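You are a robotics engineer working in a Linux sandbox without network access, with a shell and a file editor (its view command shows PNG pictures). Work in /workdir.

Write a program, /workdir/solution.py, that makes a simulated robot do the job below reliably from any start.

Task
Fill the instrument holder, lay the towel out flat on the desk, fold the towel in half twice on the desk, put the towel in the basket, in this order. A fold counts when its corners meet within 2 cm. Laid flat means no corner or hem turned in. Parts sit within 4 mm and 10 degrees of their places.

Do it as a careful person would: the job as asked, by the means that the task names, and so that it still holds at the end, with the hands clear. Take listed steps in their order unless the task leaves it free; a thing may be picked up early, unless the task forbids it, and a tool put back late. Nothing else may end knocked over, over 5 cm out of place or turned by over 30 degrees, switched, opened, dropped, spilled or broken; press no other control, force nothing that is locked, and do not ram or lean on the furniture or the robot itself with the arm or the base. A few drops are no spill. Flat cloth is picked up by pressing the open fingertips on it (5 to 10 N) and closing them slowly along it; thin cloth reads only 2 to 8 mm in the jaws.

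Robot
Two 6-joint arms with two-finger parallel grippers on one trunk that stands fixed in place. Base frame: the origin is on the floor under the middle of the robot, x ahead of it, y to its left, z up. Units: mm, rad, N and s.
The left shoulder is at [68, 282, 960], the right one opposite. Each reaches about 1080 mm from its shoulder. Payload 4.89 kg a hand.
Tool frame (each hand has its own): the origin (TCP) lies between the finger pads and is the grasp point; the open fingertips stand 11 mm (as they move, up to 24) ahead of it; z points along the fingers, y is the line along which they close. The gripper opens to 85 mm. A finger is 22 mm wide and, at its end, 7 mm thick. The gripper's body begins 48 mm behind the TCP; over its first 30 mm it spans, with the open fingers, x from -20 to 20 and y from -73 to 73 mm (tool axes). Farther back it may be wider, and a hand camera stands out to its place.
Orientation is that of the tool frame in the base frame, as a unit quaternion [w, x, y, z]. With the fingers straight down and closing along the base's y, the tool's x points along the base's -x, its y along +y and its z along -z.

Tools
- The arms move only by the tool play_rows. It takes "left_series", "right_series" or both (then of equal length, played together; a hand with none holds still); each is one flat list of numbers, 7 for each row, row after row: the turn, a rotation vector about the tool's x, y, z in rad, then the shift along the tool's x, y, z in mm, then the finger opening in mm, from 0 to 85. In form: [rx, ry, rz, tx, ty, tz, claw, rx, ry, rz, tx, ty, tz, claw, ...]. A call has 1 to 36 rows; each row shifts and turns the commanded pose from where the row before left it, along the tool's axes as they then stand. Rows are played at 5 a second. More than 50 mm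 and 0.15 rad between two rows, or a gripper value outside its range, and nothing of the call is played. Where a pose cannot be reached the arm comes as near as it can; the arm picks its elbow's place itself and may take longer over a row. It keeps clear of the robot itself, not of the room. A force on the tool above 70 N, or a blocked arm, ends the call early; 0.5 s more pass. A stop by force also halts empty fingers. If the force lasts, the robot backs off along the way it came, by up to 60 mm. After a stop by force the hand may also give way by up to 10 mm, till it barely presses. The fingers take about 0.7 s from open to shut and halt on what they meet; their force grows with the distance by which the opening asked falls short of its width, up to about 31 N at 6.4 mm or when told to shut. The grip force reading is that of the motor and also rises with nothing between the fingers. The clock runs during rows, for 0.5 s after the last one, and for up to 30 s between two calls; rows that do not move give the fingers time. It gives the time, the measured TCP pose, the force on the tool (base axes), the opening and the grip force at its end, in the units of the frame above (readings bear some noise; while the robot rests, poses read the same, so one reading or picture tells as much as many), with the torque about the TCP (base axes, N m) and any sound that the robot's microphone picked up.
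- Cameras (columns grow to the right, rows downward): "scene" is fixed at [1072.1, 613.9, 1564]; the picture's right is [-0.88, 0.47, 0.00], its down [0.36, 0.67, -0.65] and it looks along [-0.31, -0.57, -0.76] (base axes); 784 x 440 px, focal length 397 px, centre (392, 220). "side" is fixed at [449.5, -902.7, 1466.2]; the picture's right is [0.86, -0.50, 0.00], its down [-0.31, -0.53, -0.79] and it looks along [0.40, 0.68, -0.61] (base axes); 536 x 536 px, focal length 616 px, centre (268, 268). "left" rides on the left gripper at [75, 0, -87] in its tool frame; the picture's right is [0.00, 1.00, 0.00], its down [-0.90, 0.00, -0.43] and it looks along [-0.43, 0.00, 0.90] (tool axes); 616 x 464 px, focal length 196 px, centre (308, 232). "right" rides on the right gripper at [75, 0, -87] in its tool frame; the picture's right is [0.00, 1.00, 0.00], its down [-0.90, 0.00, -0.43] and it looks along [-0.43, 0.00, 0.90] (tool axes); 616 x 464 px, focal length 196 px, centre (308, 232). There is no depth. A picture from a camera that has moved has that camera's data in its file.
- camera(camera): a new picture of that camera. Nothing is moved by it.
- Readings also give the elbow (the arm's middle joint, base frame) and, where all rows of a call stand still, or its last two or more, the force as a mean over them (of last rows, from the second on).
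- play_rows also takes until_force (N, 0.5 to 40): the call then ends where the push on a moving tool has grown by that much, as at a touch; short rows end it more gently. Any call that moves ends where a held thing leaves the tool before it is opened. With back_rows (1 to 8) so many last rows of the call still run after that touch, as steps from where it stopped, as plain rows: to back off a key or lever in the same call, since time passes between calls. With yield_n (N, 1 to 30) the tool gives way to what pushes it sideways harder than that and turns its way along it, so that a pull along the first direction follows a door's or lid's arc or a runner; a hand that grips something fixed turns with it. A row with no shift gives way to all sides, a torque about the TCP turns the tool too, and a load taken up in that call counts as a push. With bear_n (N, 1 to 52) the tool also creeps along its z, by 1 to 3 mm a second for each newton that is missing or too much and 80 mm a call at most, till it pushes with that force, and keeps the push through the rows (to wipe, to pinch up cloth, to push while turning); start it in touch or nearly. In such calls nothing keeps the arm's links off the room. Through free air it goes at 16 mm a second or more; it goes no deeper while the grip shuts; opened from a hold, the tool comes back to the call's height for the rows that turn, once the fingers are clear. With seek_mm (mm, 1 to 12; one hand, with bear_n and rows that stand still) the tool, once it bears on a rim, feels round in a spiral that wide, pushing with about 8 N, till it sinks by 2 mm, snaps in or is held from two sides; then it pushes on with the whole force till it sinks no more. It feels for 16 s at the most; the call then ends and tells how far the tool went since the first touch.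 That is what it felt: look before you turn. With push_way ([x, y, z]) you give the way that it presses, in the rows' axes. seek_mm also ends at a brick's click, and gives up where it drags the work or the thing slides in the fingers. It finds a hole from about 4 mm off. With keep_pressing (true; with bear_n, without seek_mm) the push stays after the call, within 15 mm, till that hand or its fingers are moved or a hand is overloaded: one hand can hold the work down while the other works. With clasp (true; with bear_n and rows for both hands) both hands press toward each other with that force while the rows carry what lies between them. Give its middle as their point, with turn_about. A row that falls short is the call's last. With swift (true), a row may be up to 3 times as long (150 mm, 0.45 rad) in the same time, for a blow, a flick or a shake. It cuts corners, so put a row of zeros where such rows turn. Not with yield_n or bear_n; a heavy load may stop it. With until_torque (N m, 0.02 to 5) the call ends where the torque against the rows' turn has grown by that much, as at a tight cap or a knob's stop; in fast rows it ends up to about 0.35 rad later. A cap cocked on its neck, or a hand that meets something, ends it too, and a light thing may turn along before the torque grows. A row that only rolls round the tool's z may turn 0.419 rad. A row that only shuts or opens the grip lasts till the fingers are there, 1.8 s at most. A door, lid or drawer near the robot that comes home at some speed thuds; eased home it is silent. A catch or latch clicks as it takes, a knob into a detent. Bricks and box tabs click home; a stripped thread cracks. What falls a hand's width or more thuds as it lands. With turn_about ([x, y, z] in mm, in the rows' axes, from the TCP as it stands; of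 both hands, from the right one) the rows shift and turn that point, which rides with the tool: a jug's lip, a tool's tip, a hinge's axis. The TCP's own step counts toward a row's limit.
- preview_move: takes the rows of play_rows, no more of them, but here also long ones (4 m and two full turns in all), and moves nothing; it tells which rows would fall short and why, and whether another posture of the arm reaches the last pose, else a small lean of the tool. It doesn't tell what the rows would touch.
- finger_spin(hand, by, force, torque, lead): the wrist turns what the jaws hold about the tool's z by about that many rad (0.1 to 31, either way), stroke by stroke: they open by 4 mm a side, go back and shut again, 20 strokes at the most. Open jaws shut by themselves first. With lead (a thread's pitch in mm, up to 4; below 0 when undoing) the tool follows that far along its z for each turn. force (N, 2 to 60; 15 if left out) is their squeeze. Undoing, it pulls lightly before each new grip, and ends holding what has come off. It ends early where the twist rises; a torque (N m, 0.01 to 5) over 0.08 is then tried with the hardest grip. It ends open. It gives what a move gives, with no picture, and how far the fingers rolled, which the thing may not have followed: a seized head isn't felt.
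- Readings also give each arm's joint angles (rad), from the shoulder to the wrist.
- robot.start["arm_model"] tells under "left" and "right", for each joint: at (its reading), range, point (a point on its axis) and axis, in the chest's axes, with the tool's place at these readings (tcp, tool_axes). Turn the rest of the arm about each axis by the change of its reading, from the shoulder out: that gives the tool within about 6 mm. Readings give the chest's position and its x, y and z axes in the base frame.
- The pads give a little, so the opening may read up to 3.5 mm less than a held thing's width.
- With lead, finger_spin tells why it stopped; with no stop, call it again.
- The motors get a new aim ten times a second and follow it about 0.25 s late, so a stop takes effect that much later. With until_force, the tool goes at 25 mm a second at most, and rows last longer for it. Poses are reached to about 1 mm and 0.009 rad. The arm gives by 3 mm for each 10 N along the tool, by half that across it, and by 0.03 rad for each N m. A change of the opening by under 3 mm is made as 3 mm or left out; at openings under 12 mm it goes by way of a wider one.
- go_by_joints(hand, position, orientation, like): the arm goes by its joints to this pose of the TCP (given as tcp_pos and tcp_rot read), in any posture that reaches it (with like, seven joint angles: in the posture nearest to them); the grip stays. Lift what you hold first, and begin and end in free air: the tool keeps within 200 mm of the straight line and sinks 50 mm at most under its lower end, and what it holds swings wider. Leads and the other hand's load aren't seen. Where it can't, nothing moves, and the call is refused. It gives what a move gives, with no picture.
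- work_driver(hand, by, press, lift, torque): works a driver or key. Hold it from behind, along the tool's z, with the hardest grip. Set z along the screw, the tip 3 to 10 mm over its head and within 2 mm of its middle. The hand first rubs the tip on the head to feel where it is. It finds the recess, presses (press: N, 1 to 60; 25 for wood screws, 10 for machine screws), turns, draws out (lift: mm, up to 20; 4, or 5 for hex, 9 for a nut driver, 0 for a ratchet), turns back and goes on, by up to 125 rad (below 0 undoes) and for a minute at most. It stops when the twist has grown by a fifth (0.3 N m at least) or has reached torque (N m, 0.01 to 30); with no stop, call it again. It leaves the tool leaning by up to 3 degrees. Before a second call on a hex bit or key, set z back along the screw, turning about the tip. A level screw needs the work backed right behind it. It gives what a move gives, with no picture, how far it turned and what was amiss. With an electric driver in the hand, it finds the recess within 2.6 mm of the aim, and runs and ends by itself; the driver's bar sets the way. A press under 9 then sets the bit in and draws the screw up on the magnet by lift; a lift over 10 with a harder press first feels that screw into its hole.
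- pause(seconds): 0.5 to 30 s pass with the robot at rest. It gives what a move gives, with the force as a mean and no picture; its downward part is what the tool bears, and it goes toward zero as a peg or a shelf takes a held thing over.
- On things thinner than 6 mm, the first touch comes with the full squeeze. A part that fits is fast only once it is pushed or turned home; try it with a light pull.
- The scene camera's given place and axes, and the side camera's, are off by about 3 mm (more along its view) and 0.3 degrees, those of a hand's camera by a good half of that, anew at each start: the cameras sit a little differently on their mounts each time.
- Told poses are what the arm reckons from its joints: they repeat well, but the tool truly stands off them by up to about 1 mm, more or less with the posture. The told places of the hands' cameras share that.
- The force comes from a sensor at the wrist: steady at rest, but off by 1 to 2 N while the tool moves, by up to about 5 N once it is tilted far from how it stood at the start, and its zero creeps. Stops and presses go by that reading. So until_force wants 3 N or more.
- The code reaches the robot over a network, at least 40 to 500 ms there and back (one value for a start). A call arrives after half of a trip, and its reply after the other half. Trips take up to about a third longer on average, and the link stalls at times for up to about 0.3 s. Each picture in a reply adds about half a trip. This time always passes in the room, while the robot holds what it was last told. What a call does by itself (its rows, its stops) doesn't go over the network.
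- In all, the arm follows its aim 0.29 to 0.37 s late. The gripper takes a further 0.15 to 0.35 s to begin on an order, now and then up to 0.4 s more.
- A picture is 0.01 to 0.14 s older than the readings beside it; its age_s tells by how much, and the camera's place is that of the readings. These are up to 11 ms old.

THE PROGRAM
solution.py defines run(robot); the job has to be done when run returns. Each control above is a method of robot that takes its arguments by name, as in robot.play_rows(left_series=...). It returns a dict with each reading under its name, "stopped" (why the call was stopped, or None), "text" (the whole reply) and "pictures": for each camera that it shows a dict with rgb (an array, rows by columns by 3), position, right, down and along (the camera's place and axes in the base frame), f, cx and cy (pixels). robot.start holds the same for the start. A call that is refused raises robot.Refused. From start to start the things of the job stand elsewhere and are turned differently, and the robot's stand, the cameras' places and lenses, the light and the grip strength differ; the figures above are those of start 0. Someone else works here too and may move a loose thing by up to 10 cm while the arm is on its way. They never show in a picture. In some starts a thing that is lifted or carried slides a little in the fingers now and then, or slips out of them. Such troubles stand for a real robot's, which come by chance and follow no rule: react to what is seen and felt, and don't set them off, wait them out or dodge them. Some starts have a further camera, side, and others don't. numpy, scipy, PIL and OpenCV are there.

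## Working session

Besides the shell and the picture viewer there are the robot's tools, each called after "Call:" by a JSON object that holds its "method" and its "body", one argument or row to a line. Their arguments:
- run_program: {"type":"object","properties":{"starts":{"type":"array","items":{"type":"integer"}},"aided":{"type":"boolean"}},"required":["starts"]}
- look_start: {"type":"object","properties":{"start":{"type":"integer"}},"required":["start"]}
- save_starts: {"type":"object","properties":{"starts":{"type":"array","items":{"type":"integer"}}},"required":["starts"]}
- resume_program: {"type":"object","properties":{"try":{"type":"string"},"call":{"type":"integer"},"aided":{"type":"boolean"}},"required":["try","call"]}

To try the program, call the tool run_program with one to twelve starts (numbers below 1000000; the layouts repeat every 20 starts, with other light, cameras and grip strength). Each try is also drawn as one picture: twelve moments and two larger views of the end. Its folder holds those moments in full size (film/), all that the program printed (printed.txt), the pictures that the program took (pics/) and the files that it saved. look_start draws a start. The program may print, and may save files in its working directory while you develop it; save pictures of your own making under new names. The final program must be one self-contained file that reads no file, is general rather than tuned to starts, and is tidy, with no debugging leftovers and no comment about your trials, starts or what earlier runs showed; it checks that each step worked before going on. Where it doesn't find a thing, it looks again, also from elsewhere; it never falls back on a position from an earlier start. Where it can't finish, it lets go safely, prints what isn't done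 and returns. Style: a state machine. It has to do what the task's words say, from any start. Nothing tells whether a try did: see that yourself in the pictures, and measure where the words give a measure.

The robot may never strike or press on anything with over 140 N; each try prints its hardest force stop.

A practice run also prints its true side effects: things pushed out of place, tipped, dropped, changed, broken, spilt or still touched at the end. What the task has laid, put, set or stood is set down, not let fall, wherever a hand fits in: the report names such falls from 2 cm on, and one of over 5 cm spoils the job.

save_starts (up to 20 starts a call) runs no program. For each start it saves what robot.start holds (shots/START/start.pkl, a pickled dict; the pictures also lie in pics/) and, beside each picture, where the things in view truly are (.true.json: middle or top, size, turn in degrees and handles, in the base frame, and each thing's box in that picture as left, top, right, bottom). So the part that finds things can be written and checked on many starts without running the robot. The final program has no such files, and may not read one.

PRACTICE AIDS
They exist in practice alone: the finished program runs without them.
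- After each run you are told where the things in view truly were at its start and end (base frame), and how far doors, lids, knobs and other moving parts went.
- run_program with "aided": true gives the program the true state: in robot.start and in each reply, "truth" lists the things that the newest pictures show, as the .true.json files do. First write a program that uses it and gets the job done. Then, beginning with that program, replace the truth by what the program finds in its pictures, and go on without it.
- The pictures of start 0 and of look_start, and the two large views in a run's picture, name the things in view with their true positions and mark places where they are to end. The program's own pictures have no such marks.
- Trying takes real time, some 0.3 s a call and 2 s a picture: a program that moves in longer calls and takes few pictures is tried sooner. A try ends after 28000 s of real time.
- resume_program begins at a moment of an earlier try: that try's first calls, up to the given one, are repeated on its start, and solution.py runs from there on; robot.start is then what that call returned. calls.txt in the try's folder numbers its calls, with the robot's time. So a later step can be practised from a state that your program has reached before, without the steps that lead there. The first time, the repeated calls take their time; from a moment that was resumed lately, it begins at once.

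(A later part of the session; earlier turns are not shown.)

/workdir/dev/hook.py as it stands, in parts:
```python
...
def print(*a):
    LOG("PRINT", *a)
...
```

Call:
{"method": "run_program", "body": {
  "starts": [300,302,304,305,306,307,308,311,325,327]
}}

```text
start 300: the program ran to its end; ended at 897 s after 331 calls; force stops 0; side effects: none; picture: runs/048_start300/film.png
truly, at the start (base frame, mm): instrument holder middle [930.0, 225.0, 751.0], turned 172.0 degrees; tone block middle [628.0, 213.0, 758.0], turned -99.0 degrees; cowbell middle [707.0, 308.0, 755.0], turned -95.0 degrees; pitch pipe middle [725.0, 194.0, 752.0], turned 58.0 degrees; hand bell middle [730.0, 91.0, 786.0], turned 91.0 degrees; tube shaker middle [863.0, 63.0, 775.0], turned 53.0 degrees; tube shaker middle [701.0, -33.0, 775.0], turned -143.0 degrees; towel middle [820.0, -117.0, 762.0], its own corners [[878.0, -130.0, 743.0], [927.0, -27.0, 747.0], [822.0, -31.0, 746.0], [679.0, -220.0, 743.0]], 23% lying open; basket top [790.0, -470.0, 744.0], turned -90.0 degrees; basket middle [790.0, -470.0, 760.0], turned -90.0 degrees
truly, at the end (base frame, mm): instrument holder middle [930.0, 225.0, 751.0], turned 172.0 degrees; tone block middle [960.0, 158.0, 764.0], turned 172.0 degrees; cowbell middle [991.0, 276.0, 761.0], turned 173.0 degrees; pitch pipe middle [882.0, 291.0, 758.0], turned 79.0 degrees; hand bell middle [955.0, 218.0, 792.0], turned -157.0 degrees; tube shaker middle [855.0, 168.0, 781.0], turned 59.0 degrees; tube shaker middle [864.0, 231.0, 781.0], turned -61.0 degrees; towel middle [796.0, -471.0, 756.0], its own corners [[684.0, -404.0, 760.0], [681.0, -408.0, 754.0], [678.0, -414.0, 747.0], [685.0, -407.0, 766.0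]], 26% lying open; desk top [940.0, -100.0, 740.0], turned -90.0 degrees; basket top [790.0, -470.0, 744.0], turned -90.0 degrees; basket middle [790.0, -470.0, 760.0], turned -90.0 degrees
check flat: the towel does not lie flat
Done: the holder is filled and the folded towel lies in the basket.

start 302: the program ran to its end; ended at 673 s after 308 calls; force stops 0; side effects: none; picture: runs/048_start302/film.png
truly, at the start (base frame, mm): instrument holder middle [890.0, 189.0, 751.0], turned -85.0 degrees; tone block middle [706.0, 405.0, 758.0], turned 106.0 degrees; cowbell middle [736.0, 293.0, 755.0], turned -86.0 degrees; pitch pipe middle [707.0, 209.0, 752.0], turned -89.0 degrees; hand bell middle [672.0, 117.0, 786.0], turned -66.0 degrees; tube shaker middle [643.0, -18.0, 775.0], turned 133.0 degrees; tube shaker middle [639.0, 188.0, 775.0], turned -72.0 degrees; towel middle [822.0, -140.0, 763.0], its own corners [[884.0, -140.0, 743.0], [906.0, -32.0, 747.0], [804.0, -53.0, 747.0], [694.0, -279.0, 747.0]], 24% lying open; desk top [940.0, -100.0, 740.0], turned -90.0 degrees; basket top [790.0, -470.0, 744.0], turned -90.0 degrees; basket middle [790.0, -470.0, 760.0], turned -90.0 degrees
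truly, at the end (base frame, mm): instrument holder middle [890.0, 189.0, 751.0], turned -85.0 degrees; tone block middle [948.0, 235.0, 764.0], turned 95.0 degrees; cowbell middle [826.0, 238.0, 761.0], turned -85.0 degrees; pitch pipe middle [836.0, 129.0, 758.0], turned -98.0 degrees; hand bell middle [891.0, 215.0, 792.0], turned -60.0 degrees; tube shaker middle [900.0, 124.0, 781.0], turned 153.0 degrees; tube shaker middle [962.0, 130.0, 781.0], turned -66.0 degrees; towel middle [796.0, -464.0, 756.0], its own corners [[684.0, -400.0, 752.0], [680.0, -401.0, 763.0], [682.0, -404.0, 768.0], [678.0, -406.0, 747.0]], 26% lying open; desk top [940.0, -100.0, 740.0], turned -90.0 degrees; basket top [790.0, -470.0, 744.0], turned -90.0 degrees; basket middle [790.0, -470.0, 760.0], turned -90.0 degrees
Done: the holder is filled and the folded towel lies in the basket.

start 304: the program ran to its end; ended at 748 s after 320 calls; force stops 0; side effects: none; picture: runs/048_start304/film.png
truly, at the start (base frame, mm): instrument holder middle [907.0, 286.0, 751.0], turned -176.0 degrees; tone block middle [641.0, 316.0, 758.0], turned 58.0 degrees; cowbell middle [686.0, 427.0, 755.0], turned -21.0 degrees; pitch pipe middle [668.0, 10.0, 752.0], turned -129.0 degrees; hand bell middle [743.0, 310.0, 786.0], turned 60.0 degrees; tube shaker middle [665.0, 190.0, 775.0], turned -69.0 degrees; tube shaker middle [808.0, 81.0, 775.0], turned 58.0 degrees; towel middle [830.0, -46.0, 763.0], its own corners [[890.0, -51.0, 743.0], [927.0, 52.0, 748.0], [817.0, 44.0, 748.0], [684.0, -167.0, 747.0]], 23% lying open; desk top [940.0, -50.0, 740.0], turned -90.0 degrees; basket top [790.0, -420.0, 744.0], turned -90.0 degrees; basket middle [790.0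, -420.0, 760.0], turned -90.0 degrees
truly, at the end (base frame, mm): instrument holder middle [907.0, 286.0, 751.0], turned -176.0 degrees; tone block middle [951.0, 226.0, 764.0], turned 4.0 degrees; cowbell middle [957.0, 350.0, 761.0], turned -176.0 degrees; pitch pipe middle [846.0, 340.0, 758.0], turned -95.0 degrees; hand bell middle [931.0, 285.0, 792.0], turned 64.0 degrees; tube shaker middle [842.0, 277.0, 781.0], turned -110.0 degrees; tube shaker middle [845.0, 216.0, 781.0], turned 62.0 degrees; towel middle [795.0, -417.0, 756.0], its own corners [[683.0, -356.0, 767.0], [675.0, -361.0, 747.0], [681.0, -353.0, 752.0], [683.0, -352.0, 761.0]], 26% lying open; desk top [940.0, -50.0, 740.0], turned -90.0 degrees; basket top [790.0, -420.0, 744.0], turned -90.0 degrees; basket middle [790.0, -420.0, 760.0], turned -90.0 degrees
check flat: the towel does not lie flat
Done: the holder is filled and the folded towel lies in the basket.

start 305: the program ran to its end; ended at 822 s after 354 calls; force stops 0; side effects: none; picture: runs/048_start305/film.png
truly, at the start (base frame, mm): instrument holder middle [911.0, 121.0, 751.0], turned -168.0 degrees; tone block middle [703.0, 413.0, 758.0], turned -99.0 degrees; cowbell middle [912.0, 375.0, 755.0], turned -4.0 degrees; pitch pipe middle [709.0, 20.0, 752.0], turned 80.0 degrees; hand bell middle [973.0, 298.0, 786.0], turned 164.0 degrees; tube shaker middle [662.0, 182.0, 775.0], turned 10.0 degrees; tube shaker middle [728.0, 156.0, 775.0], turned 31.0 degrees; towel middle [796.0, -204.0, 763.0], its own corners [[859.0, -196.0, 743.0], [865.0, -87.0, 748.0], [770.0, -117.0, 748.0], [682.0, -359.0, 748.0]], 24% lying open; desk top [940.0, -100.0, 740.0], turned -90.0 degrees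; basket top [790.0, -470.0, 744.0], turned -90.0 degrees; basket middle [790.0, -470.0, 760.0], turned -90.0 degrees
truly, at the end (base frame, mm): instrument holder middle [911.0, 121.0, 751.0], turned -168.0 degrees; tone block middle [962.0, 69.0, 764.0], turned -168.0 degrees; cowbell middle [951.0, 190.0, 761.0], turned -168.0 degrees; pitch pipe middle [843.0, 167.0, 758.0], turned 93.0 degrees; hand bell middle [935.0, 123.0, 792.0], turned 160.0 degrees; tube shaker middle [847.0, 104.0, 781.0], turned -23.0 degrees; tube shaker middle [860.0, 43.0, 781.0], turned 28.0 degrees; towel middle [796.0, -468.0, 756.0], its own corners [[683.0, -409.0, 765.0], [679.0, -411.0, 748.0], [682.0, -405.0, 753.0], [682.0, -401.0, 759.0]], 26% lying open; desk top [940.0, -100.0, 740.0], turned -90.0 degrees; basket top [790.0, -470.0, 744.0], turned -90.0 degrees; basket middle [790.0, -470.0, 760.0], turned -90.0 degrees
Done: the holder is filled and the folded towel lies in the basket.

start 306: the program ran to its end; ended at 888 s after 348 calls; force stops 0; side effects: none; picture: runs/048_start306/film.png
truly, at the start (base frame, mm): instrument holder middle [908.0, 352.0, 751.0], turned 17.0 degrees; tone block middle [703.0, 457.0, 758.0], turned -16.0 degrees; cowbell middle [732.0, 333.0, 755.0], turned -97.0 degrees; pitch pipe middle [852.0, 105.0, 752.0], turned 155.0 degrees; hand bell middle [734.0, 156.0, 786.0], turned 105.0 degrees; tube shaker middle [647.0, 198.0, 775.0], turned 69.0 degrees; tube shaker middle [664.0, 104.0, 775.0], turned 94.0 degrees; towel middle [769.0, -125.0, 764.0], its own corners [[826.0, -143.0, 743.0], [880.0, -45.0, 749.0], [773.0, -32.0, 746.0], [612.0, -228.0, 757.0]], 24% lying open; desk top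 [940.0, -50.0, 740.0], turned -90.0 degrees; basket top [790.0, -420.0, 744.0], turned -90.0 degrees; basket middle [790.0, -420.0, 760.0], turned -90.0 degrees
truly, at the end (base frame, mm): instrument holder middle [908.0, 352.0, 751.0], turned 17.0 degrees; tone block middle [852.0, 400.0, 764.0], turned 17.0 degrees; cowbell middle [875.0, 279.0, 761.0], turned 17.0 degrees; pitch pipe middle [980.0, 313.0, 758.0], turned -82.0 degrees; hand bell middle [883.0, 348.0, 792.0], turned 122.0 degrees; tube shaker middle [952.0, 434.0, 781.0], turned 86.0 degrees; tube shaker middle [971.0, 376.0, 781.0], turned 66.0 degrees; towel middle [792.0, -422.0, 756.0], its own corners [[681.0, -357.0, 764.0], [676.0, -363.0, 747.0], [680.0, -357.0, 752.0], [681.0, -351.0, 756.0]], 26% lying open; desk top [940.0, -50.0, 740.0], turned -90.0 degrees; basket top [790.0, -420.0, 744.0], turned -90.0 degrees; basket middle [790.0, -420.0, 760.0], turned -90.0 degrees
pick part: the tone block is not where it was
Done: the holder is filled and the folded towel lies in the basket.

start 307: the program ran to its end; ended at 806 s after 332 calls; force stops 0; side effects: none; picture: runs/048_start307/film.png
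truly, at the start (base frame, mm): instrument holder middle [917.0, 154.0, 751.0], turned 101.0 degrees; tone block middle [822.0, 385.0, 758.0], turned -103.0 degrees; cowbell middle [723.0, 271.0, 755.0], turned -91.0 degrees; pitch pipe middle [732.0, 470.0, 752.0], turned 60.0 degrees; hand bell middle [647.0, 171.0, 786.0], turned 178.0 degrees; tube shaker middle [683.0, -22.0, 775.0], turned -113.0 degrees; tube shaker middle [782.0, -11.0, 775.0], turned -102.0 degrees; towel middle [818.0, -188.0, 763.0], its own corners [[870.0, -219.0, 743.0], [944.0, -136.0, 746.0], [847.0, -103.0, 746.0], [655.0, -239.0, 782.0]], 23% lying open; desk top [940.0, -100.0, 740.0], turned -90.0 degrees; basket top [790.0, -470.0, 744.0], turned -90.0 degrees; basket middle [790.0, -470.0, 760.0], turned -90.0 degrees
truly, at the end (base frame, mm): instrument holder middle [917.0, 154.0, 751.0], turned 101.0 degrees; tone block middle [863.0, 104.0, 764.0], turned 100.0 degrees; cowbell middle [985.0, 112.0, 761.0], turned 101.0 degrees; pitch pipe middle [963.0, 219.0, 758.0], turned 146.0 degrees; hand bell middle [918.0, 129.0, 792.0], turned -172.0 degrees; tube shaker middle [900.0, 218.0, 781.0], turned -87.0 degrees; tube shaker middle [839.0, 206.0, 781.0], turned -90.0 degrees; towel middle [793.0, -468.0, 756.0], its own corners [[687.0, -394.0, 754.0], [680.0, -397.0, 760.0], [682.0, -405.0, 766.0], [684.0, -399.0, 747.0]], 26% lying open; desk top [940.0, -100.0, 740.0], turned -90.0 degrees; basket top [790.0, -470.0, 744.0], turned -90.0 degrees; basket middle [790.0, -470.0, 760.0], turned -90.0 degrees
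Done: the holder is filled and the folded towel lies in the basket.

start 308: the program ran to its end; ended at 1003 s after 377 calls; force stops 0; side effects: none; picture: runs/048_start308/film.png
truly, at the start (base frame, mm): instrument holder middle [918.0, 191.0, 751.0], turned 110.0 degrees; tone block middle [644.0, 302.0, 758.0], turned 86.0 degrees; cowbell middle [817.0, 432.0, 755.0], turned -76.0 degrees; pitch pipe middle [711.0, 159.0, 752.0], turned 148.0 degrees; hand bell middle [695.0, -45.0, 786.0], turned -36.0 degrees; tube shaker middle [726.0, 286.0, 775.0], turned 65.0 degrees; tube shaker middle [721.0, 61.0, 775.0], turned -135.0 degrees; towel middle [833.0, -146.0, 764.0], its own corners [[897.0, -139.0, 743.0], [902.0, -29.0, 748.0], [796.0, -63.0, 743.0], [720.0, -301.0, 748.0]], 24% lying open; desk top [940.0, -100.0, 740.0], turned -90.0 degrees; basket top [790.0, -470.0, 744.0], turned -90.0 degrees; basket middle [790.0, -470.0, 760.0], turned -90.0 degrees
truly, at the end (base frame, mm): instrument holder middle [918.0, 191.0, 751.0], turned 110.0 degrees; tone block middle [873.0, 133.0, 764.0], turned 110.0 degrees; cowbell middle [992.0, 161.0, 761.0], turned 110.0 degrees; pitch pipe middle [953.0, 264.0, 758.0], turned -177.0 degrees; hand bell middle [923.0, 167.0, 792.0], turned -16.0 degrees; tube shaker middle [834.0, 230.0, 781.0], turned 55.0 degrees; tube shaker middle [891.0, 252.0, 781.0], turned -115.0 degrees; towel middle [797.0, -468.0, 757.0], its own corners [[686.0, -402.0, 761.0], [680.0, -406.0, 754.0], [676.0, -414.0, 748.0], [686.0, -403.0, 766.0]], 26% lying open; desk top [940.0, -100.0, 740.0], turned -90.0 degrees; basket top [790.0, -470.0, 744.0], turned -90.0 degrees; basket middle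 [790.0, -470.0, 760.0], turned -90.0 degrees
place part: a move ended early: stopped in row 9 (left hand): the held thing left the tool; the commanded pose is now the measured one
check flat: the towel does not lie flat
Done: the holder is filled and the folded towel lies in the basket.

start 311: the program ran to its end; ended at 806 s after 394 calls; force stops 0; side effects: none; picture: runs/048_start311/film.png
truly, at the start (base frame, mm): instrument holder middle [940.0, 231.0, 751.0], turned 2.0 degrees; tone block middle [644.0, 315.0, 758.0], turned -86.0 degrees; cowbell middle [713.0, 53.0, 755.0], turned 87.0 degrees; pitch pipe middle [700.0, 160.0, 752.0], turned 95.0 degrees; hand bell middle [906.0, 37.0, 786.0], turned -89.0 degrees; tube shaker middle [716.0, -41.0, 775.0], turned 178.0 degrees; tube shaker middle [717.0, 289.0, 775.0], turned -73.0 degrees; towel middle [789.0, -197.0, 764.0], its own corners [[845.0, -212.0, 743.0], [902.0, -115.0, 754.0], [779.0, -109.0, 753.0], [634.0, -289.0, 744.0]], 22% lying open; desk top [940.0, -100.0, 740.0], turned -90.0 degrees; basket top [790.0, -470.0, 744.0], turned -90.0 degrees
truly, at the end (base frame, mm): instrument holder middle [940.0, 231.0, 751.0], turned 2.0 degrees; tone block middle [898.0, 291.0, 764.0], turned 3.0 degrees; cowbell middle [887.0, 171.0, 761.0], turned 2.0 degrees; pitch pipe middle [997.0, 174.0, 758.0], turned 162.0 degrees; hand bell middle [914.0, 233.0, 792.0], turned -71.0 degrees; tube shaker middle [1007.0, 237.0, 781.0], turned 150.0 degrees; tube shaker middle [1003.0, 298.0, 781.0], turned -87.0 degrees; towel middle [795.0, -467.0, 757.0], its own corners [[681.0, -403.0, 765.0], [679.0, -408.0, 747.0], [682.0, -403.0, 751.0], [682.0, -400.0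, 759.0]], 26% lying open; desk top [940.0, -100.0, 740.0], turned -90.0 degrees; basket top [790.0, -470.0, 744.0], turned -90.0 degrees; basket middle [790.0, -470.0, 760.0], turned -90.0 degrees
place part: a move ended early: stopped in row 22 (left hand): the held thing left the tool; the commanded pose is now the measured one
place part: the pitch pipe does not go into its pocket
Done: the holder is filled and the folded towel lies in the basket.

start 325: the program ran to its end; ended at 791 s after 325 calls; force stops 0; side effects: none; picture: runs/048_start325/film.png
truly, at the start (base frame, mm): instrument holder middle [911.0, 121.0, 751.0], turned -168.0 degrees; tone block middle [703.0, 413.0, 758.0], turned -99.0 degrees; cowbell middle [912.0, 375.0, 755.0], turned -4.0 degrees; pitch pipe middle [709.0, 20.0, 752.0], turned 80.0 degrees; hand bell middle [973.0, 298.0, 786.0], turned 164.0 degrees; tube shaker middle [662.0, 182.0, 775.0], turned 10.0 degrees; tube shaker middle [728.0, 156.0, 775.0], turned 31.0 degrees; towel middle [796.0, -204.0, 763.0], its own corners [[859.0, -196.0, 743.0], [865.0, -87.0, 748.0], [770.0, -117.0, 748.0], [682.0, -359.0, 748.0]], 24% lying open; desk top [940.0, -100.0, 740.0], turned -90.0 degrees; basket top [790.0, -470.0, 744.0], turned -90.0 degrees; basket middle [790.0, -470.0, 760.0], turned -90.0 degrees
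truly, at the end (base frame, mm): instrument holder middle [910.0, 121.0, 751.0], turned -168.0 degrees; tone block middle [961.0, 69.0, 764.0], turned -168.0 degrees; cowbell middle [951.0, 190.0, 761.0], turned -168.0 degrees; pitch pipe middle [843.0, 167.0, 758.0], turned 93.0 degrees; hand bell middle [935.0, 122.0, 792.0], turned 161.0 degrees; tube shaker middle [847.0, 104.0, 781.0], turned -23.0 degrees; tube shaker middle [859.0, 43.0, 781.0], turned 27.0 degrees; towel middle [795.0, -465.0, 756.0], its own corners [[680.0, -405.0, 765.0], [678.0, -407.0, 747.0], [681.0, -404.0, 751.0], [680.0, -401.0, 760.0]], 26% lying open; desk top [940.0, -100.0, 740.0], turned -90.0 degrees; basket top [790.0, -470.0, 744.0], turned -90.0 degrees; basket middle [790.0, -470.0, 760.0], turned -90.0 degrees
place part: the tone block rests on the rim of its pocket
Done: the holder is filled and the folded towel lies in the basket.

start 327: the program ran to its end; ended at 688 s after 257 calls; force stops 0; side effects: none; picture: runs/048_start327/film.png
truly, at the start (base frame, mm): instrument holder middle [917.0, 153.0, 751.0], turned 101.0 degrees; tone block middle [822.0, 384.0, 758.0], turned -103.0 degrees; cowbell middle [723.0, 271.0, 755.0], turned -91.0 degrees; pitch pipe middle [732.0, 470.0, 752.0], turned 60.0 degrees; hand bell middle [647.0, 170.0, 786.0], turned 178.0 degrees; tube shaker middle [683.0, -23.0, 775.0], turned -113.0 degrees; tube shaker middle [782.0, -12.0, 775.0], turned -102.0 degrees; towel middle [818.0, -189.0, 763.0], its own corners [[870.0, -220.0, 743.0], [944.0, -137.0, 746.0], [847.0, -103.0, 746.0], [655.0, -240.0, 782.0]], 23% lying open; desk top [940.0, -100.0, 740.0], turned -90.0 degrees; basket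 top [790.0, -470.0, 744.0], turned -90.0 degrees; basket middle [790.0, -470.0, 760.0], turned -90.0 degrees
truly, at the end (base frame, mm): instrument holder middle [917.0, 153.0, 751.0], turned 101.0 degrees; tone block middle [863.0, 103.0, 764.0], turned 100.0 degrees; cowbell middle [986.0, 111.0, 761.0], turned 101.0 degrees; pitch pipe middle [963.0, 219.0, 758.0], turned 146.0 degrees; hand bell middle [918.0, 127.0, 792.0], turned -171.0 degrees; tube shaker middle [900.0, 217.0, 781.0], turned -88.0 degrees; tube shaker middle [840.0, 205.0, 781.0], turned -90.0 degrees; towel middle [796.0, -473.0, 756.0], its own corners [[686.0, -401.0, 758.0], [684.0, -406.0, 753.0], [680.0, -412.0, 747.0], [685.0, -406.0, 764.0]], 26% lying open; desk top [940.0, -100.0, 740.0], turned -90.0 degrees; basket top [790.0, -470.0, 744.0], turned -90.0 degrees; basket middle [790.0, -470.0, 760.0], turned -90.0 degrees
Done: the holder is filled and the folded towel lies in the basket.
```

```bash
cd /workdir; cat dev/stages.py; ls dev | head -80; ls runs/048_start300
```

```text
"""stages.py dirs: flat / fold 1 / fold 2 / basket from the right camera of unaided tries"""
exec(open('/workdir/dev/lib.py').read())
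from PIL import Image
def U(f):
    p=json.load(open(f[:-3]+'json')); p['rgb']=np.array(Image.open(f).convert('RGB')); v=View(p)
    cam=pose((75,0,-87),np.array([[0,1,0],unit([-.9,0,-.43]),unit([-.43,0,.9])]).T)
    v=View(p,np.eye(4),v.told@inverse(cam),85); v.bgr=np.ascontiguousarray(p['rgb'][:,:,::-1]); v.n=os.path.basename(f)[:3]; return v
def top(v,b,step,z):
    g=Grid(b[:2],b[2:],step); im=np.ascontiguousarray(sample(v.bgr,v.project(at(g.xy,z)))[::-1,::-1]); return np.uint8(255*(im/255)**0.75)
if __name__=='__main__':
  ims=[];lab=[]
  for d in sys.argv[1:]:
    vs=[]
    for f in sorted(glob.glob(d+'/pics/*_right.png'))[1:]:
        v=U(f)
        try: c=Cloth(v,745)
        except Setback: continue
        v.c=c; v.a=c.area/450/298
        if v.position[2]>1050 and c.sure.mean()>.9: vs.append(v)
    flat=[i for i,v in enumerate(vs) if v.a>.93 and v.position[0]>700 and v.c.quad()[0][:,0].min()>586][-1]
    one=next(i for i in range(flat,len(vs)) if vs[i].a<.65); two=next(i for i in range(one,len(vs)) if vs[i].a<.36)
    out=[]
    for i,z,r in ((flat,744,250),(one,747,210),(two,753,170),(-1,757,170)):
        v=vs[i]; c=Cloth(v,z); m=c.middle; w=r*.8
        im=top(v,(m[0]-r,m[1]-w,m[0]+r,m[1]+w),r/125,z); ims.append(cv2.resize(im,(200,250))); lab.append(d[-3:]+' '+v.n)
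        out.append('%dx%d'%tuple(np.sort(cv2.minAreaRect(np.float32(c.outline))[1])))
    q=Cloth(vs[flat],744).quad(); print(d[-3:],*out,'missing',q[1].round(),'stray %.0f'%q[2],'min x %.0f'%q[0][:,0].min())
  mont(ims,8,'/workdir/v/a.png',lab)
base0.py
bk.py
build.py
cal.pkl
common.py
crop.py
e1.py
e2.py
e26.py
e27.py
e28.py
e3.py
e4.py
e5.py
e6.py
ed.py
f2.py
fin.py
fk.py
fl.py
fl2.py
fo.py
geo.py
hb.py
hook.py
idx.py
kn.py
kn2.py
lay.py
lf.py
lib.py
met.py
mont.py
pics.py
pics2.py
pin.py
raw.py
res.py
seq.py
solution_026.py
solution_033.py
solution_044.py
solution_046.py
solution_047.py
sq.py
src_018
src_020
src_022
src_023
src_025
src_026
src_033
src_044
src_046
src_047
st.sh
stages.py
sub.py
t.py
t1.py
t2.py
t3.py
t4.py
t5.py
t6.py
t_aim.py
t_bell.py
t_bell2.py
t_bell3.py
t_blk.py
t_box.py
t_cal.py
t_carry.py
t_cloth.py
t_col.py
t_dim.py
t_f2.py
t_inhand2.py
t_lay.py
t_mock.py
calls.txt
film
film.png
pics
printed.txt
solution.py
```

```bash
cd /workdir; sed -n 1,110p solution.py
```

```text
"""Fill the instrument holder, spread the towel, fold it twice and put it in the basket.

The job is a state machine (class Job, at the end).  Every state looks first, acts, and
checks the outcome by camera, jaw width or force before it names the next state.
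Units are mm, rad and N; a pose is a 4 x 4 matrix in the base frame.
"""
import itertools

import cv2
import numpy as np
from scipy import ndimage
from scipy.spatial import ConvexHull
from scipy.spatial.transform import Rotation

SIDE = {"left": 1, "right": -1}
OTHER = {"left": "right", "right": "left"}
UP = np.array([0.0, 0.0, 1.0])
OPEN = 85.0


class Setback(Exception):
    """A step did not work; the state machine lets go, looks again and retries."""


# ---------------------------------------------------------------------------- geometry

def unit(v):
    v = np.asarray(v, float)
    return v / np.maximum(np.linalg.norm(v, axis=-1, keepdims=True), 1e-9)


def dist(a, b):
    """Distance seen from above."""
    return np.linalg.norm(np.asarray(a)[..., :2] - np.asarray(b)[..., :2], axis=-1)


def wrap(angle):
    return (angle + np.pi) % (2 * np.pi) - np.pi


def heading(v):
    return np.arctan2(v[1], v[0])


def towards(angle):
    return np.array([np.cos(angle), np.sin(angle)])


def across(v):
    """The vector(s) turned by a quarter turn to the left."""
    v = np.asarray(v)
    return np.stack([-v[..., 1], v[..., 0]], -1)


def at(xy, z):
    """The point(s) xy at height z."""
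    xy = np.asarray(xy, float)[..., :2]
    return np.concatenate([xy, np.broadcast_to(z, xy.shape[:-1])[..., None]], -1)


def turn(rotvec):
    return Rotation.from_rotvec(rotvec).as_matrix()


def rotvec(matrix):
    return Rotation.from_matrix(matrix[:3, :3]).as_rotvec()


def pose(position=(0, 0, 0), rotation=np.eye(3)):
    matrix = np.eye(4)
    matrix[:3, :3], matrix[:3, 3] = rotation[:3, :3], position
    return matrix


def upright(xy, z, yaw):
    return pose(at(xy, z), turn(UP * yaw))


def nudge(six):
    """The pose of a small shift (first three numbers) and turn (last three)."""
    return pose(six[:3], turn(six[3:]))


def shifted(matrix, by):
    return pose(matrix[:3, 3] + by, matrix)


def at_height(matrix, z):
    return pose(at(matrix[:3, 3], z), matrix)


def inverse(matrix):
    return pose(-matrix[:3, :3].T @ matrix[:3, 3], matrix[:3, :3].T)


def apply(matrix, points):
    return np.asarray(points, float) @ matrix[:3, :3].T + matrix[:3, 3]


def blend(a, b, share):
    """The pose that lies this share of the way from a to b."""
    return pose(a[:3, 3] + share * (b[:3, 3] - a[:3, 3]),
                a[:3, :3] @ turn(share * rotvec(inverse(a) @ b)))


def pointing(yaw, lean=0.0, lean_to=None):
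    """Fingers down, the camera looking along yaw, the fingertips swung out towards lean_to."""
    way = towards(yaw if lean_to is None else lean_to)
    return turn(-lean * at(across(way), 0.0)) @ turn(UP * yaw) @ np.diag([-1.0, 1.0, -1.0])
```

```bash
cd /workdir; cat > /tmp/m.py <<'E'
import numpy as np, itertools
D={
300:((930,225,172),[(960,158,172),(991,276,173),(882,291),(955,218),(855,168),(864,231)],[[684,-404,760],[681,-408,754],[678,-414,747],[685,-407,766]]),
302:((890,189,-85),[(948,235,95),(826,238,-85),(836,129),(891,215),(900,124),(962,130)],[[684,-400,752],[680,-401,763],[682,-404,768],[678,-406,747]]),
304:((907,286,-176),[(951,226,4),(957,350,-176),(846,340),(931,285),(842,277),(845,216)],[[683,-356,767],[675,-361,747],[681,-353,752],[683,-352,761]]),
305:((911,121,-168),[(962,69,-168),(951,190,-168),(843,167),(935,123),(847,104),(860,43)],[[683,-409,765],[679,-411,748],[682,-405,753],[682,-401,759]]),
306:((908,352,17),[(852,400,17),(875,279,17),(980,313),(883,348),(952,434),(971,376)],[[681,-357,764],[676,-363,747],[680,-357,752],[681,-351,756]]),
307:((917,154,101),[(863,104,100),(985,112,101),(963,219),(918,129),(900,218),(839,206)],[[687,-394,754],[680,-397,760],[682,-405,766],[684,-399,747]]),
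308:((918,191,110),[(873,133,110),(992,161,110),(953,264),(923,167),(834,230),(891,252)],[[686,-402,761],[680,-406,754],[676,-414,748],[686,-403,766]]),
311:((940,231,2),[(898,291,3),(887,171,2),(997,174),(914,233),(1007,237),(1003,298)],[[681,-403,765],[679,-408,747],[682,-403,751],[682,-400,759]]),
325:((910,121,-168),[(961,69,-168),(951,190,-168),(843,167),(935,122),(847,104),(859,43)],[[680,-405,765],[678,-407,747],[681,-404,751],[680,-401,760]]),
327:((917,153,101),[(863,103,100),(986,111,101),(963,219),(918,127),(900,217),(840,205)],[[686,-401,758],[684,-406,753],[680,-412,747],[685,-406,764]]),
}
for k,(h,ps,c) in D.items():
    a=np.radians(h[2]); R=np.array([[np.cos(a),np.sin(a)],[-np.sin(a),np.cos(a)]])
    L=[R@(np.array(p[:2])-h[:2]) for p in ps]; L[4:]=sorted(L[4:],key=lambda v:v[1])
    c=np.array(c,float); g=max(np.linalg.norm((p-q)[:2]) for p,q in itertools.combinations(c,2)); g3=max(np.linalg.norm((p-q)) for p,q in itertools.combinations(c,2))
    print(k,' '.join('(%.0f,%.0f)'%tuple(l) for l in L),'yaw',(ps[0][2]-h[2]+90)%180-90,(ps[1][2]-h[2]+180)%360-180,'gap %.1f 3d %.1f'%(g,g3))
E
python3 /tmp/m.py; grep -n -i "pocket" solution.py | head -20; python3 dev/stages.py runs/048_start*
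```

```text
300 (-39,62) (-53,-59) (57,-59) (-26,3) (66,3) (66,67) yaw 0 1 gap 11.7 3d 21.4
302 (-41,62) (-54,-59) (55,-59) (-26,3) (66,4) (65,67) yaw 0 0 gap 8.5 3d 21.5
304 (-40,63) (-54,-60) (57,-58) (-24,3) (65,4) (67,66) yaw 0 0 gap 12.0 3d 22.1
305 (-39,61) (-53,-59) (57,-59) (-24,3) (66,3) (66,66) yaw 0 0 gap 10.4 3d 17.6
306 (-40,62) (-53,-60) (57,-58) (-25,3) (67,5) (66,66) yaw 0 0 gap 13.0 3d 18.7
307 (-39,63) (-54,-59) (55,-58) (-25,4) (66,4) (66,67) yaw -1 0 gap 12.1 3d 20.0
308 (-39,62) (-54,-59) (57,-58) (-24,4) (67,5) (65,66) yaw 0 0 gap 15.6 3d 23.3
311 (-40,61) (-55,-58) (55,-59) (-26,3) (67,4) (65,65) yaw 1 0 gap 8.5 3d 18.8
325 (-39,61) (-54,-59) (56,-59) (-25,4) (65,4) (66,66) yaw 0 0 gap 6.3 3d 18.2
327 (-39,63) (-54,-60) (56,-58) (-26,4) (66,4) (66,66) yaw -1 0 gap 12.5 3d 18.7
479:    """An instrument outside its pocket; 'freedom' is how its pose may differ from that seen."""
490:    """The tray: a wooden frame round grey foam with red-floored pockets."""
494:    # In the order of the card: kind, middle and outline of each pocket.
495:    pockets = [(BLOCK, (-39.8, 61.6), box_outline(102.4, 40.7)),
501:    kinds = [kind for kind, _, _ in pockets]
505:        """The edges of the empty pockets and of the frame, all darker on their left."""
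507:                 for number, (_, middle, outline) in enumerate(self.pockets) if number not in filled]
513:        """The pose of a part that sits in this pocket."""
514:        return holder @ upright(cls.pockets[number][1], cls.floor, 0.0)
621:    """The holder's rough pose, from its pattern of red pockets in grey foam."""
623:    outlines = [outline + middle for _, middle, outline in Holder.pockets]
695:    """Likely poses of a round part that leans in this pocket, with one side of its foot on the rim."""
721:    """The parts that are not yet in their pockets; strays may lie toppled or on top of the holder."""
743:    """Whether the pictures show this pocket with its part lying level on its floor."""
746:    foot = at(Holder.pockets[number][2], 0.0)
988:        self.loose = []      # the parts outside their pockets
990:        self.filled = set()  # numbers of the pockets that hold their part
1110:    # Offsets along the tool's x and y at which a pocket is tried, from the middle outwards.
1119:        self.felt = set()                # numbers of the parts felt to stand on their pocket's floor
1148:        """The grasp with the most room both at the part and at its pocket."""
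300 299x465 230x305 151x236 152x234 missing [1. 3. 2. 1.] stray 9 min x 594
302 298x466 228x305 149x234 152x234 missing [1. 1. 6. 1.] stray 10 min x 593
304 293x462 229x299 150x233 151x232 missing [2. 1. 2. 1.] stray 10 min x 620
305 300x470 230x306 152x235 153x233 missing [1. 1. 2. 0.] stray 12 min x 593
306 296x464 228x303 152x232 152x232 missing [0. 2. 3. 1.] stray 8 min x 595
307 298x467 228x301 149x235 151x232 missing [1. 2. 6. 2.] stray 11 min x 593
308 298x464 230x306 152x236 150x239 missing [0. 2. 3. 1.] stray 8 min x 590
311 298x465 228x305 151x235 151x234 missing [1. 1. 3. 2.] stray 9 min x 594
325 302x474 231x309 151x238 154x238 missing [2. 1. 3. 1.] stray 9 min x 589
327 297x463 227x303 150x234 150x234 missing [2. 4. 0. 2.] stray 12 min x 592
```

View /workdir/v/a.png

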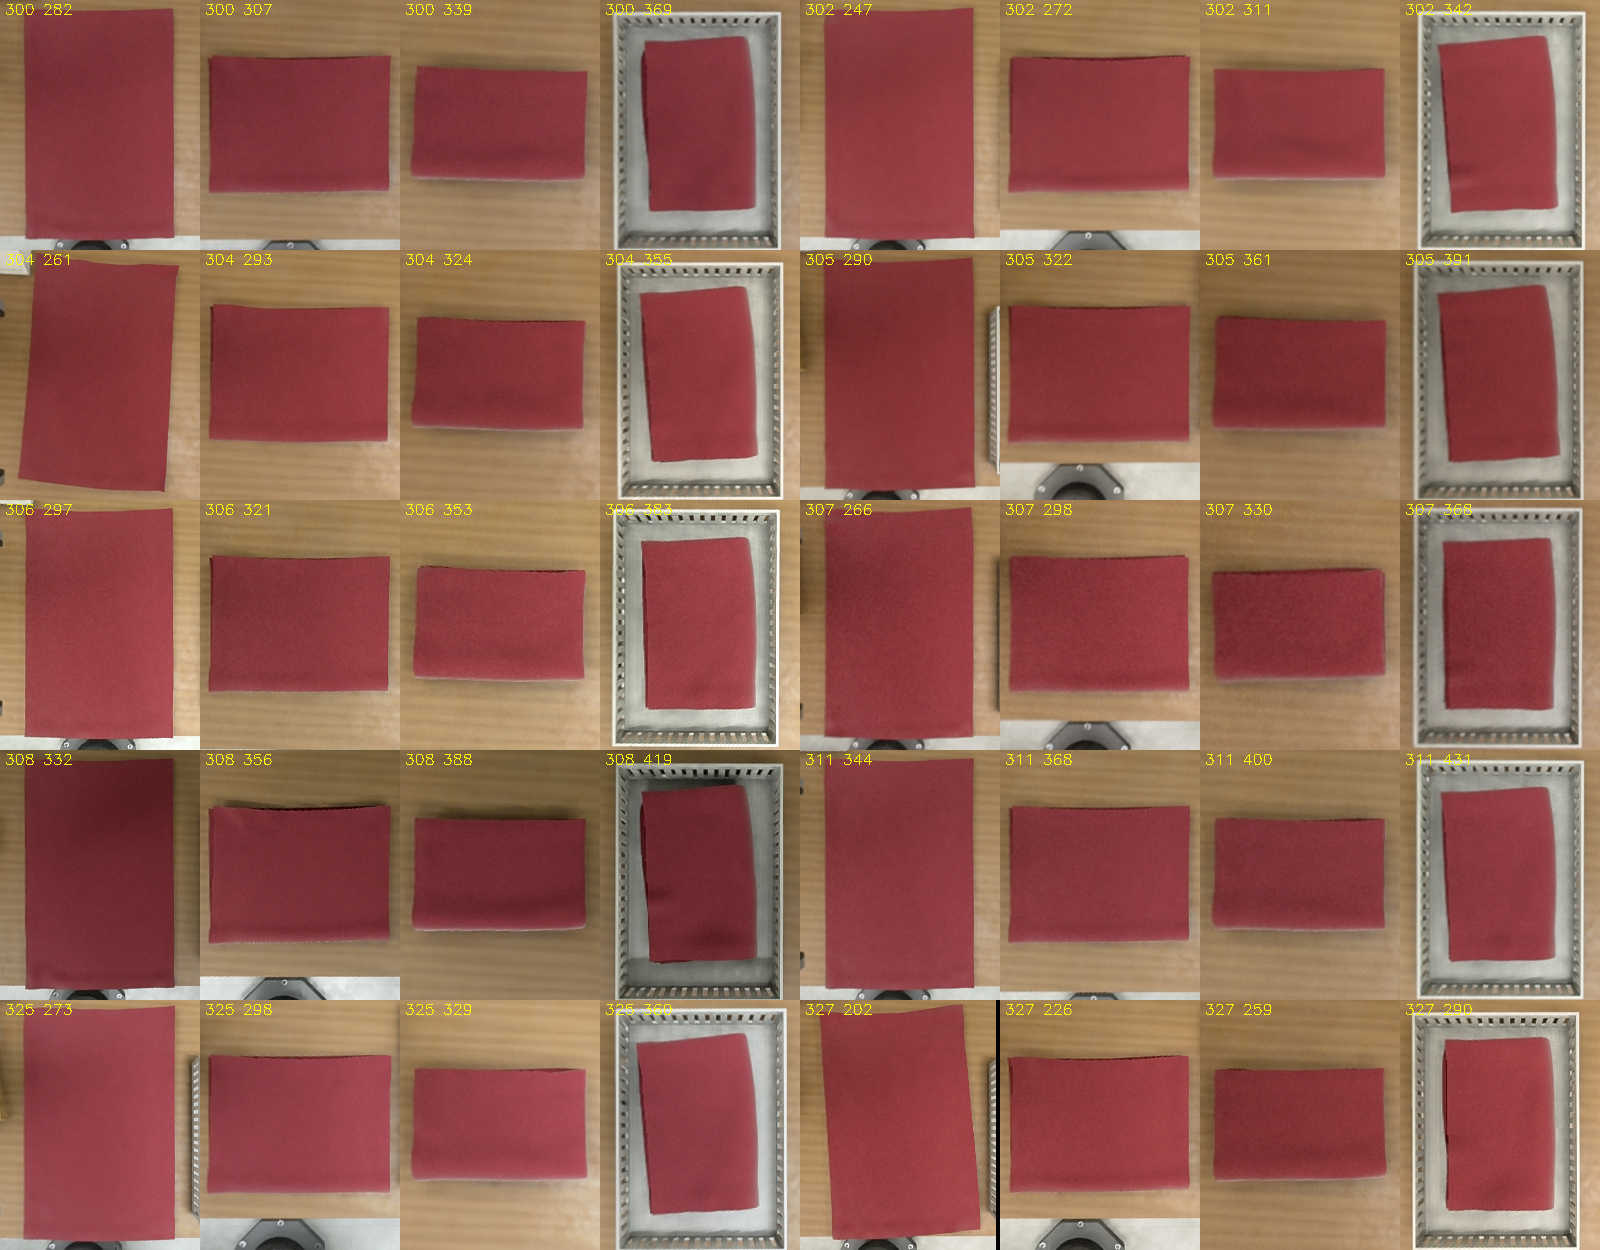

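```bash
cd /workdir; sed -n 488,515p solution.py; for s in 308 311 325; do echo == $s; cat runs/048_start$s/printed.txt; grep -n -i -E "left the tool|thud|stopped" runs/048_start$s/calls.txt | cut -c1-200 | head -12; done; head -5 runs/048_start308/calls.txt
```

```text
class Holder:
    """The tray: a wooden frame round grey foam with red-floored pockets."""
    signed = True
    size, top, foam, floor = (212, 202), 22.0, 20.0, 6.0
    depth = foam - floor
    # In the order of the card: kind, middle and outline of each pocket.
    pockets = [(BLOCK, (-39.8, 61.6), box_outline(102.4, 40.7)),
               (COWBELL, (-53.8, -58.6), box_outline(74.6, 52.7)),
               (PIPE, (55.6, -57.6), circle(28.4)),
               (BELL, (-24.9, 3.1), circle(24.4, 36)),
               (SHAKER, (65.5, 65.6), circle(19.4, 30)),
               (SHAKER, (65.5, 4.0), circle(19.4, 30))]
    kinds = [kind for kind, _, _ in pockets]
    shape = Shape(prism(box_outline(*size), top))

    def __init__(self, filled=()):
        """The edges of the empty pockets and of the frame, all darker on their left."""
        loops = [along_outline(at(outline + middle, self.foam), 4.0, 2.0 * (len(outline) == 4))
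                 for number, (_, middle, outline) in enumerate(self.pockets) if number not in filled]
        loops.append(along_outline(at(box_outline(199, 189), self.top), 7.0, 4.0))
        self.points, self.ways = (np.vstack(rows) for rows in zip(*loops))

    @classmethod
    def seat(cls, holder, number):
        """The pose of a part that sits in this pocket."""
        return holder @ upright(cls.pockets[number][1], cls.floor, 0.0)

== 308
place part: a move ended early: stopped in row 9 (left hand): the held thing left the tool; the commanded pose is now the measured one
check flat: the towel does not lie flat
Done: the holder is filled and the folded towel lies in the basket.
== 311
place part: a move ended early: stopped in row 22 (left hand): the held thing left the tool; the commanded pose is now the measured one
place part: the pitch pipe does not go into its pocket
Done: the holder is filled and the folded towel lies in the basket.
== 325
place part: the tone block rests on the rim of its pocket
Done: the holder is filled and the folded towel lies in the basket.
1 2.8 s play_rows
2 3.2 s camera
3 6.4 s play_rows
4 6.8 s camera
5 10.0 s play_rows
```

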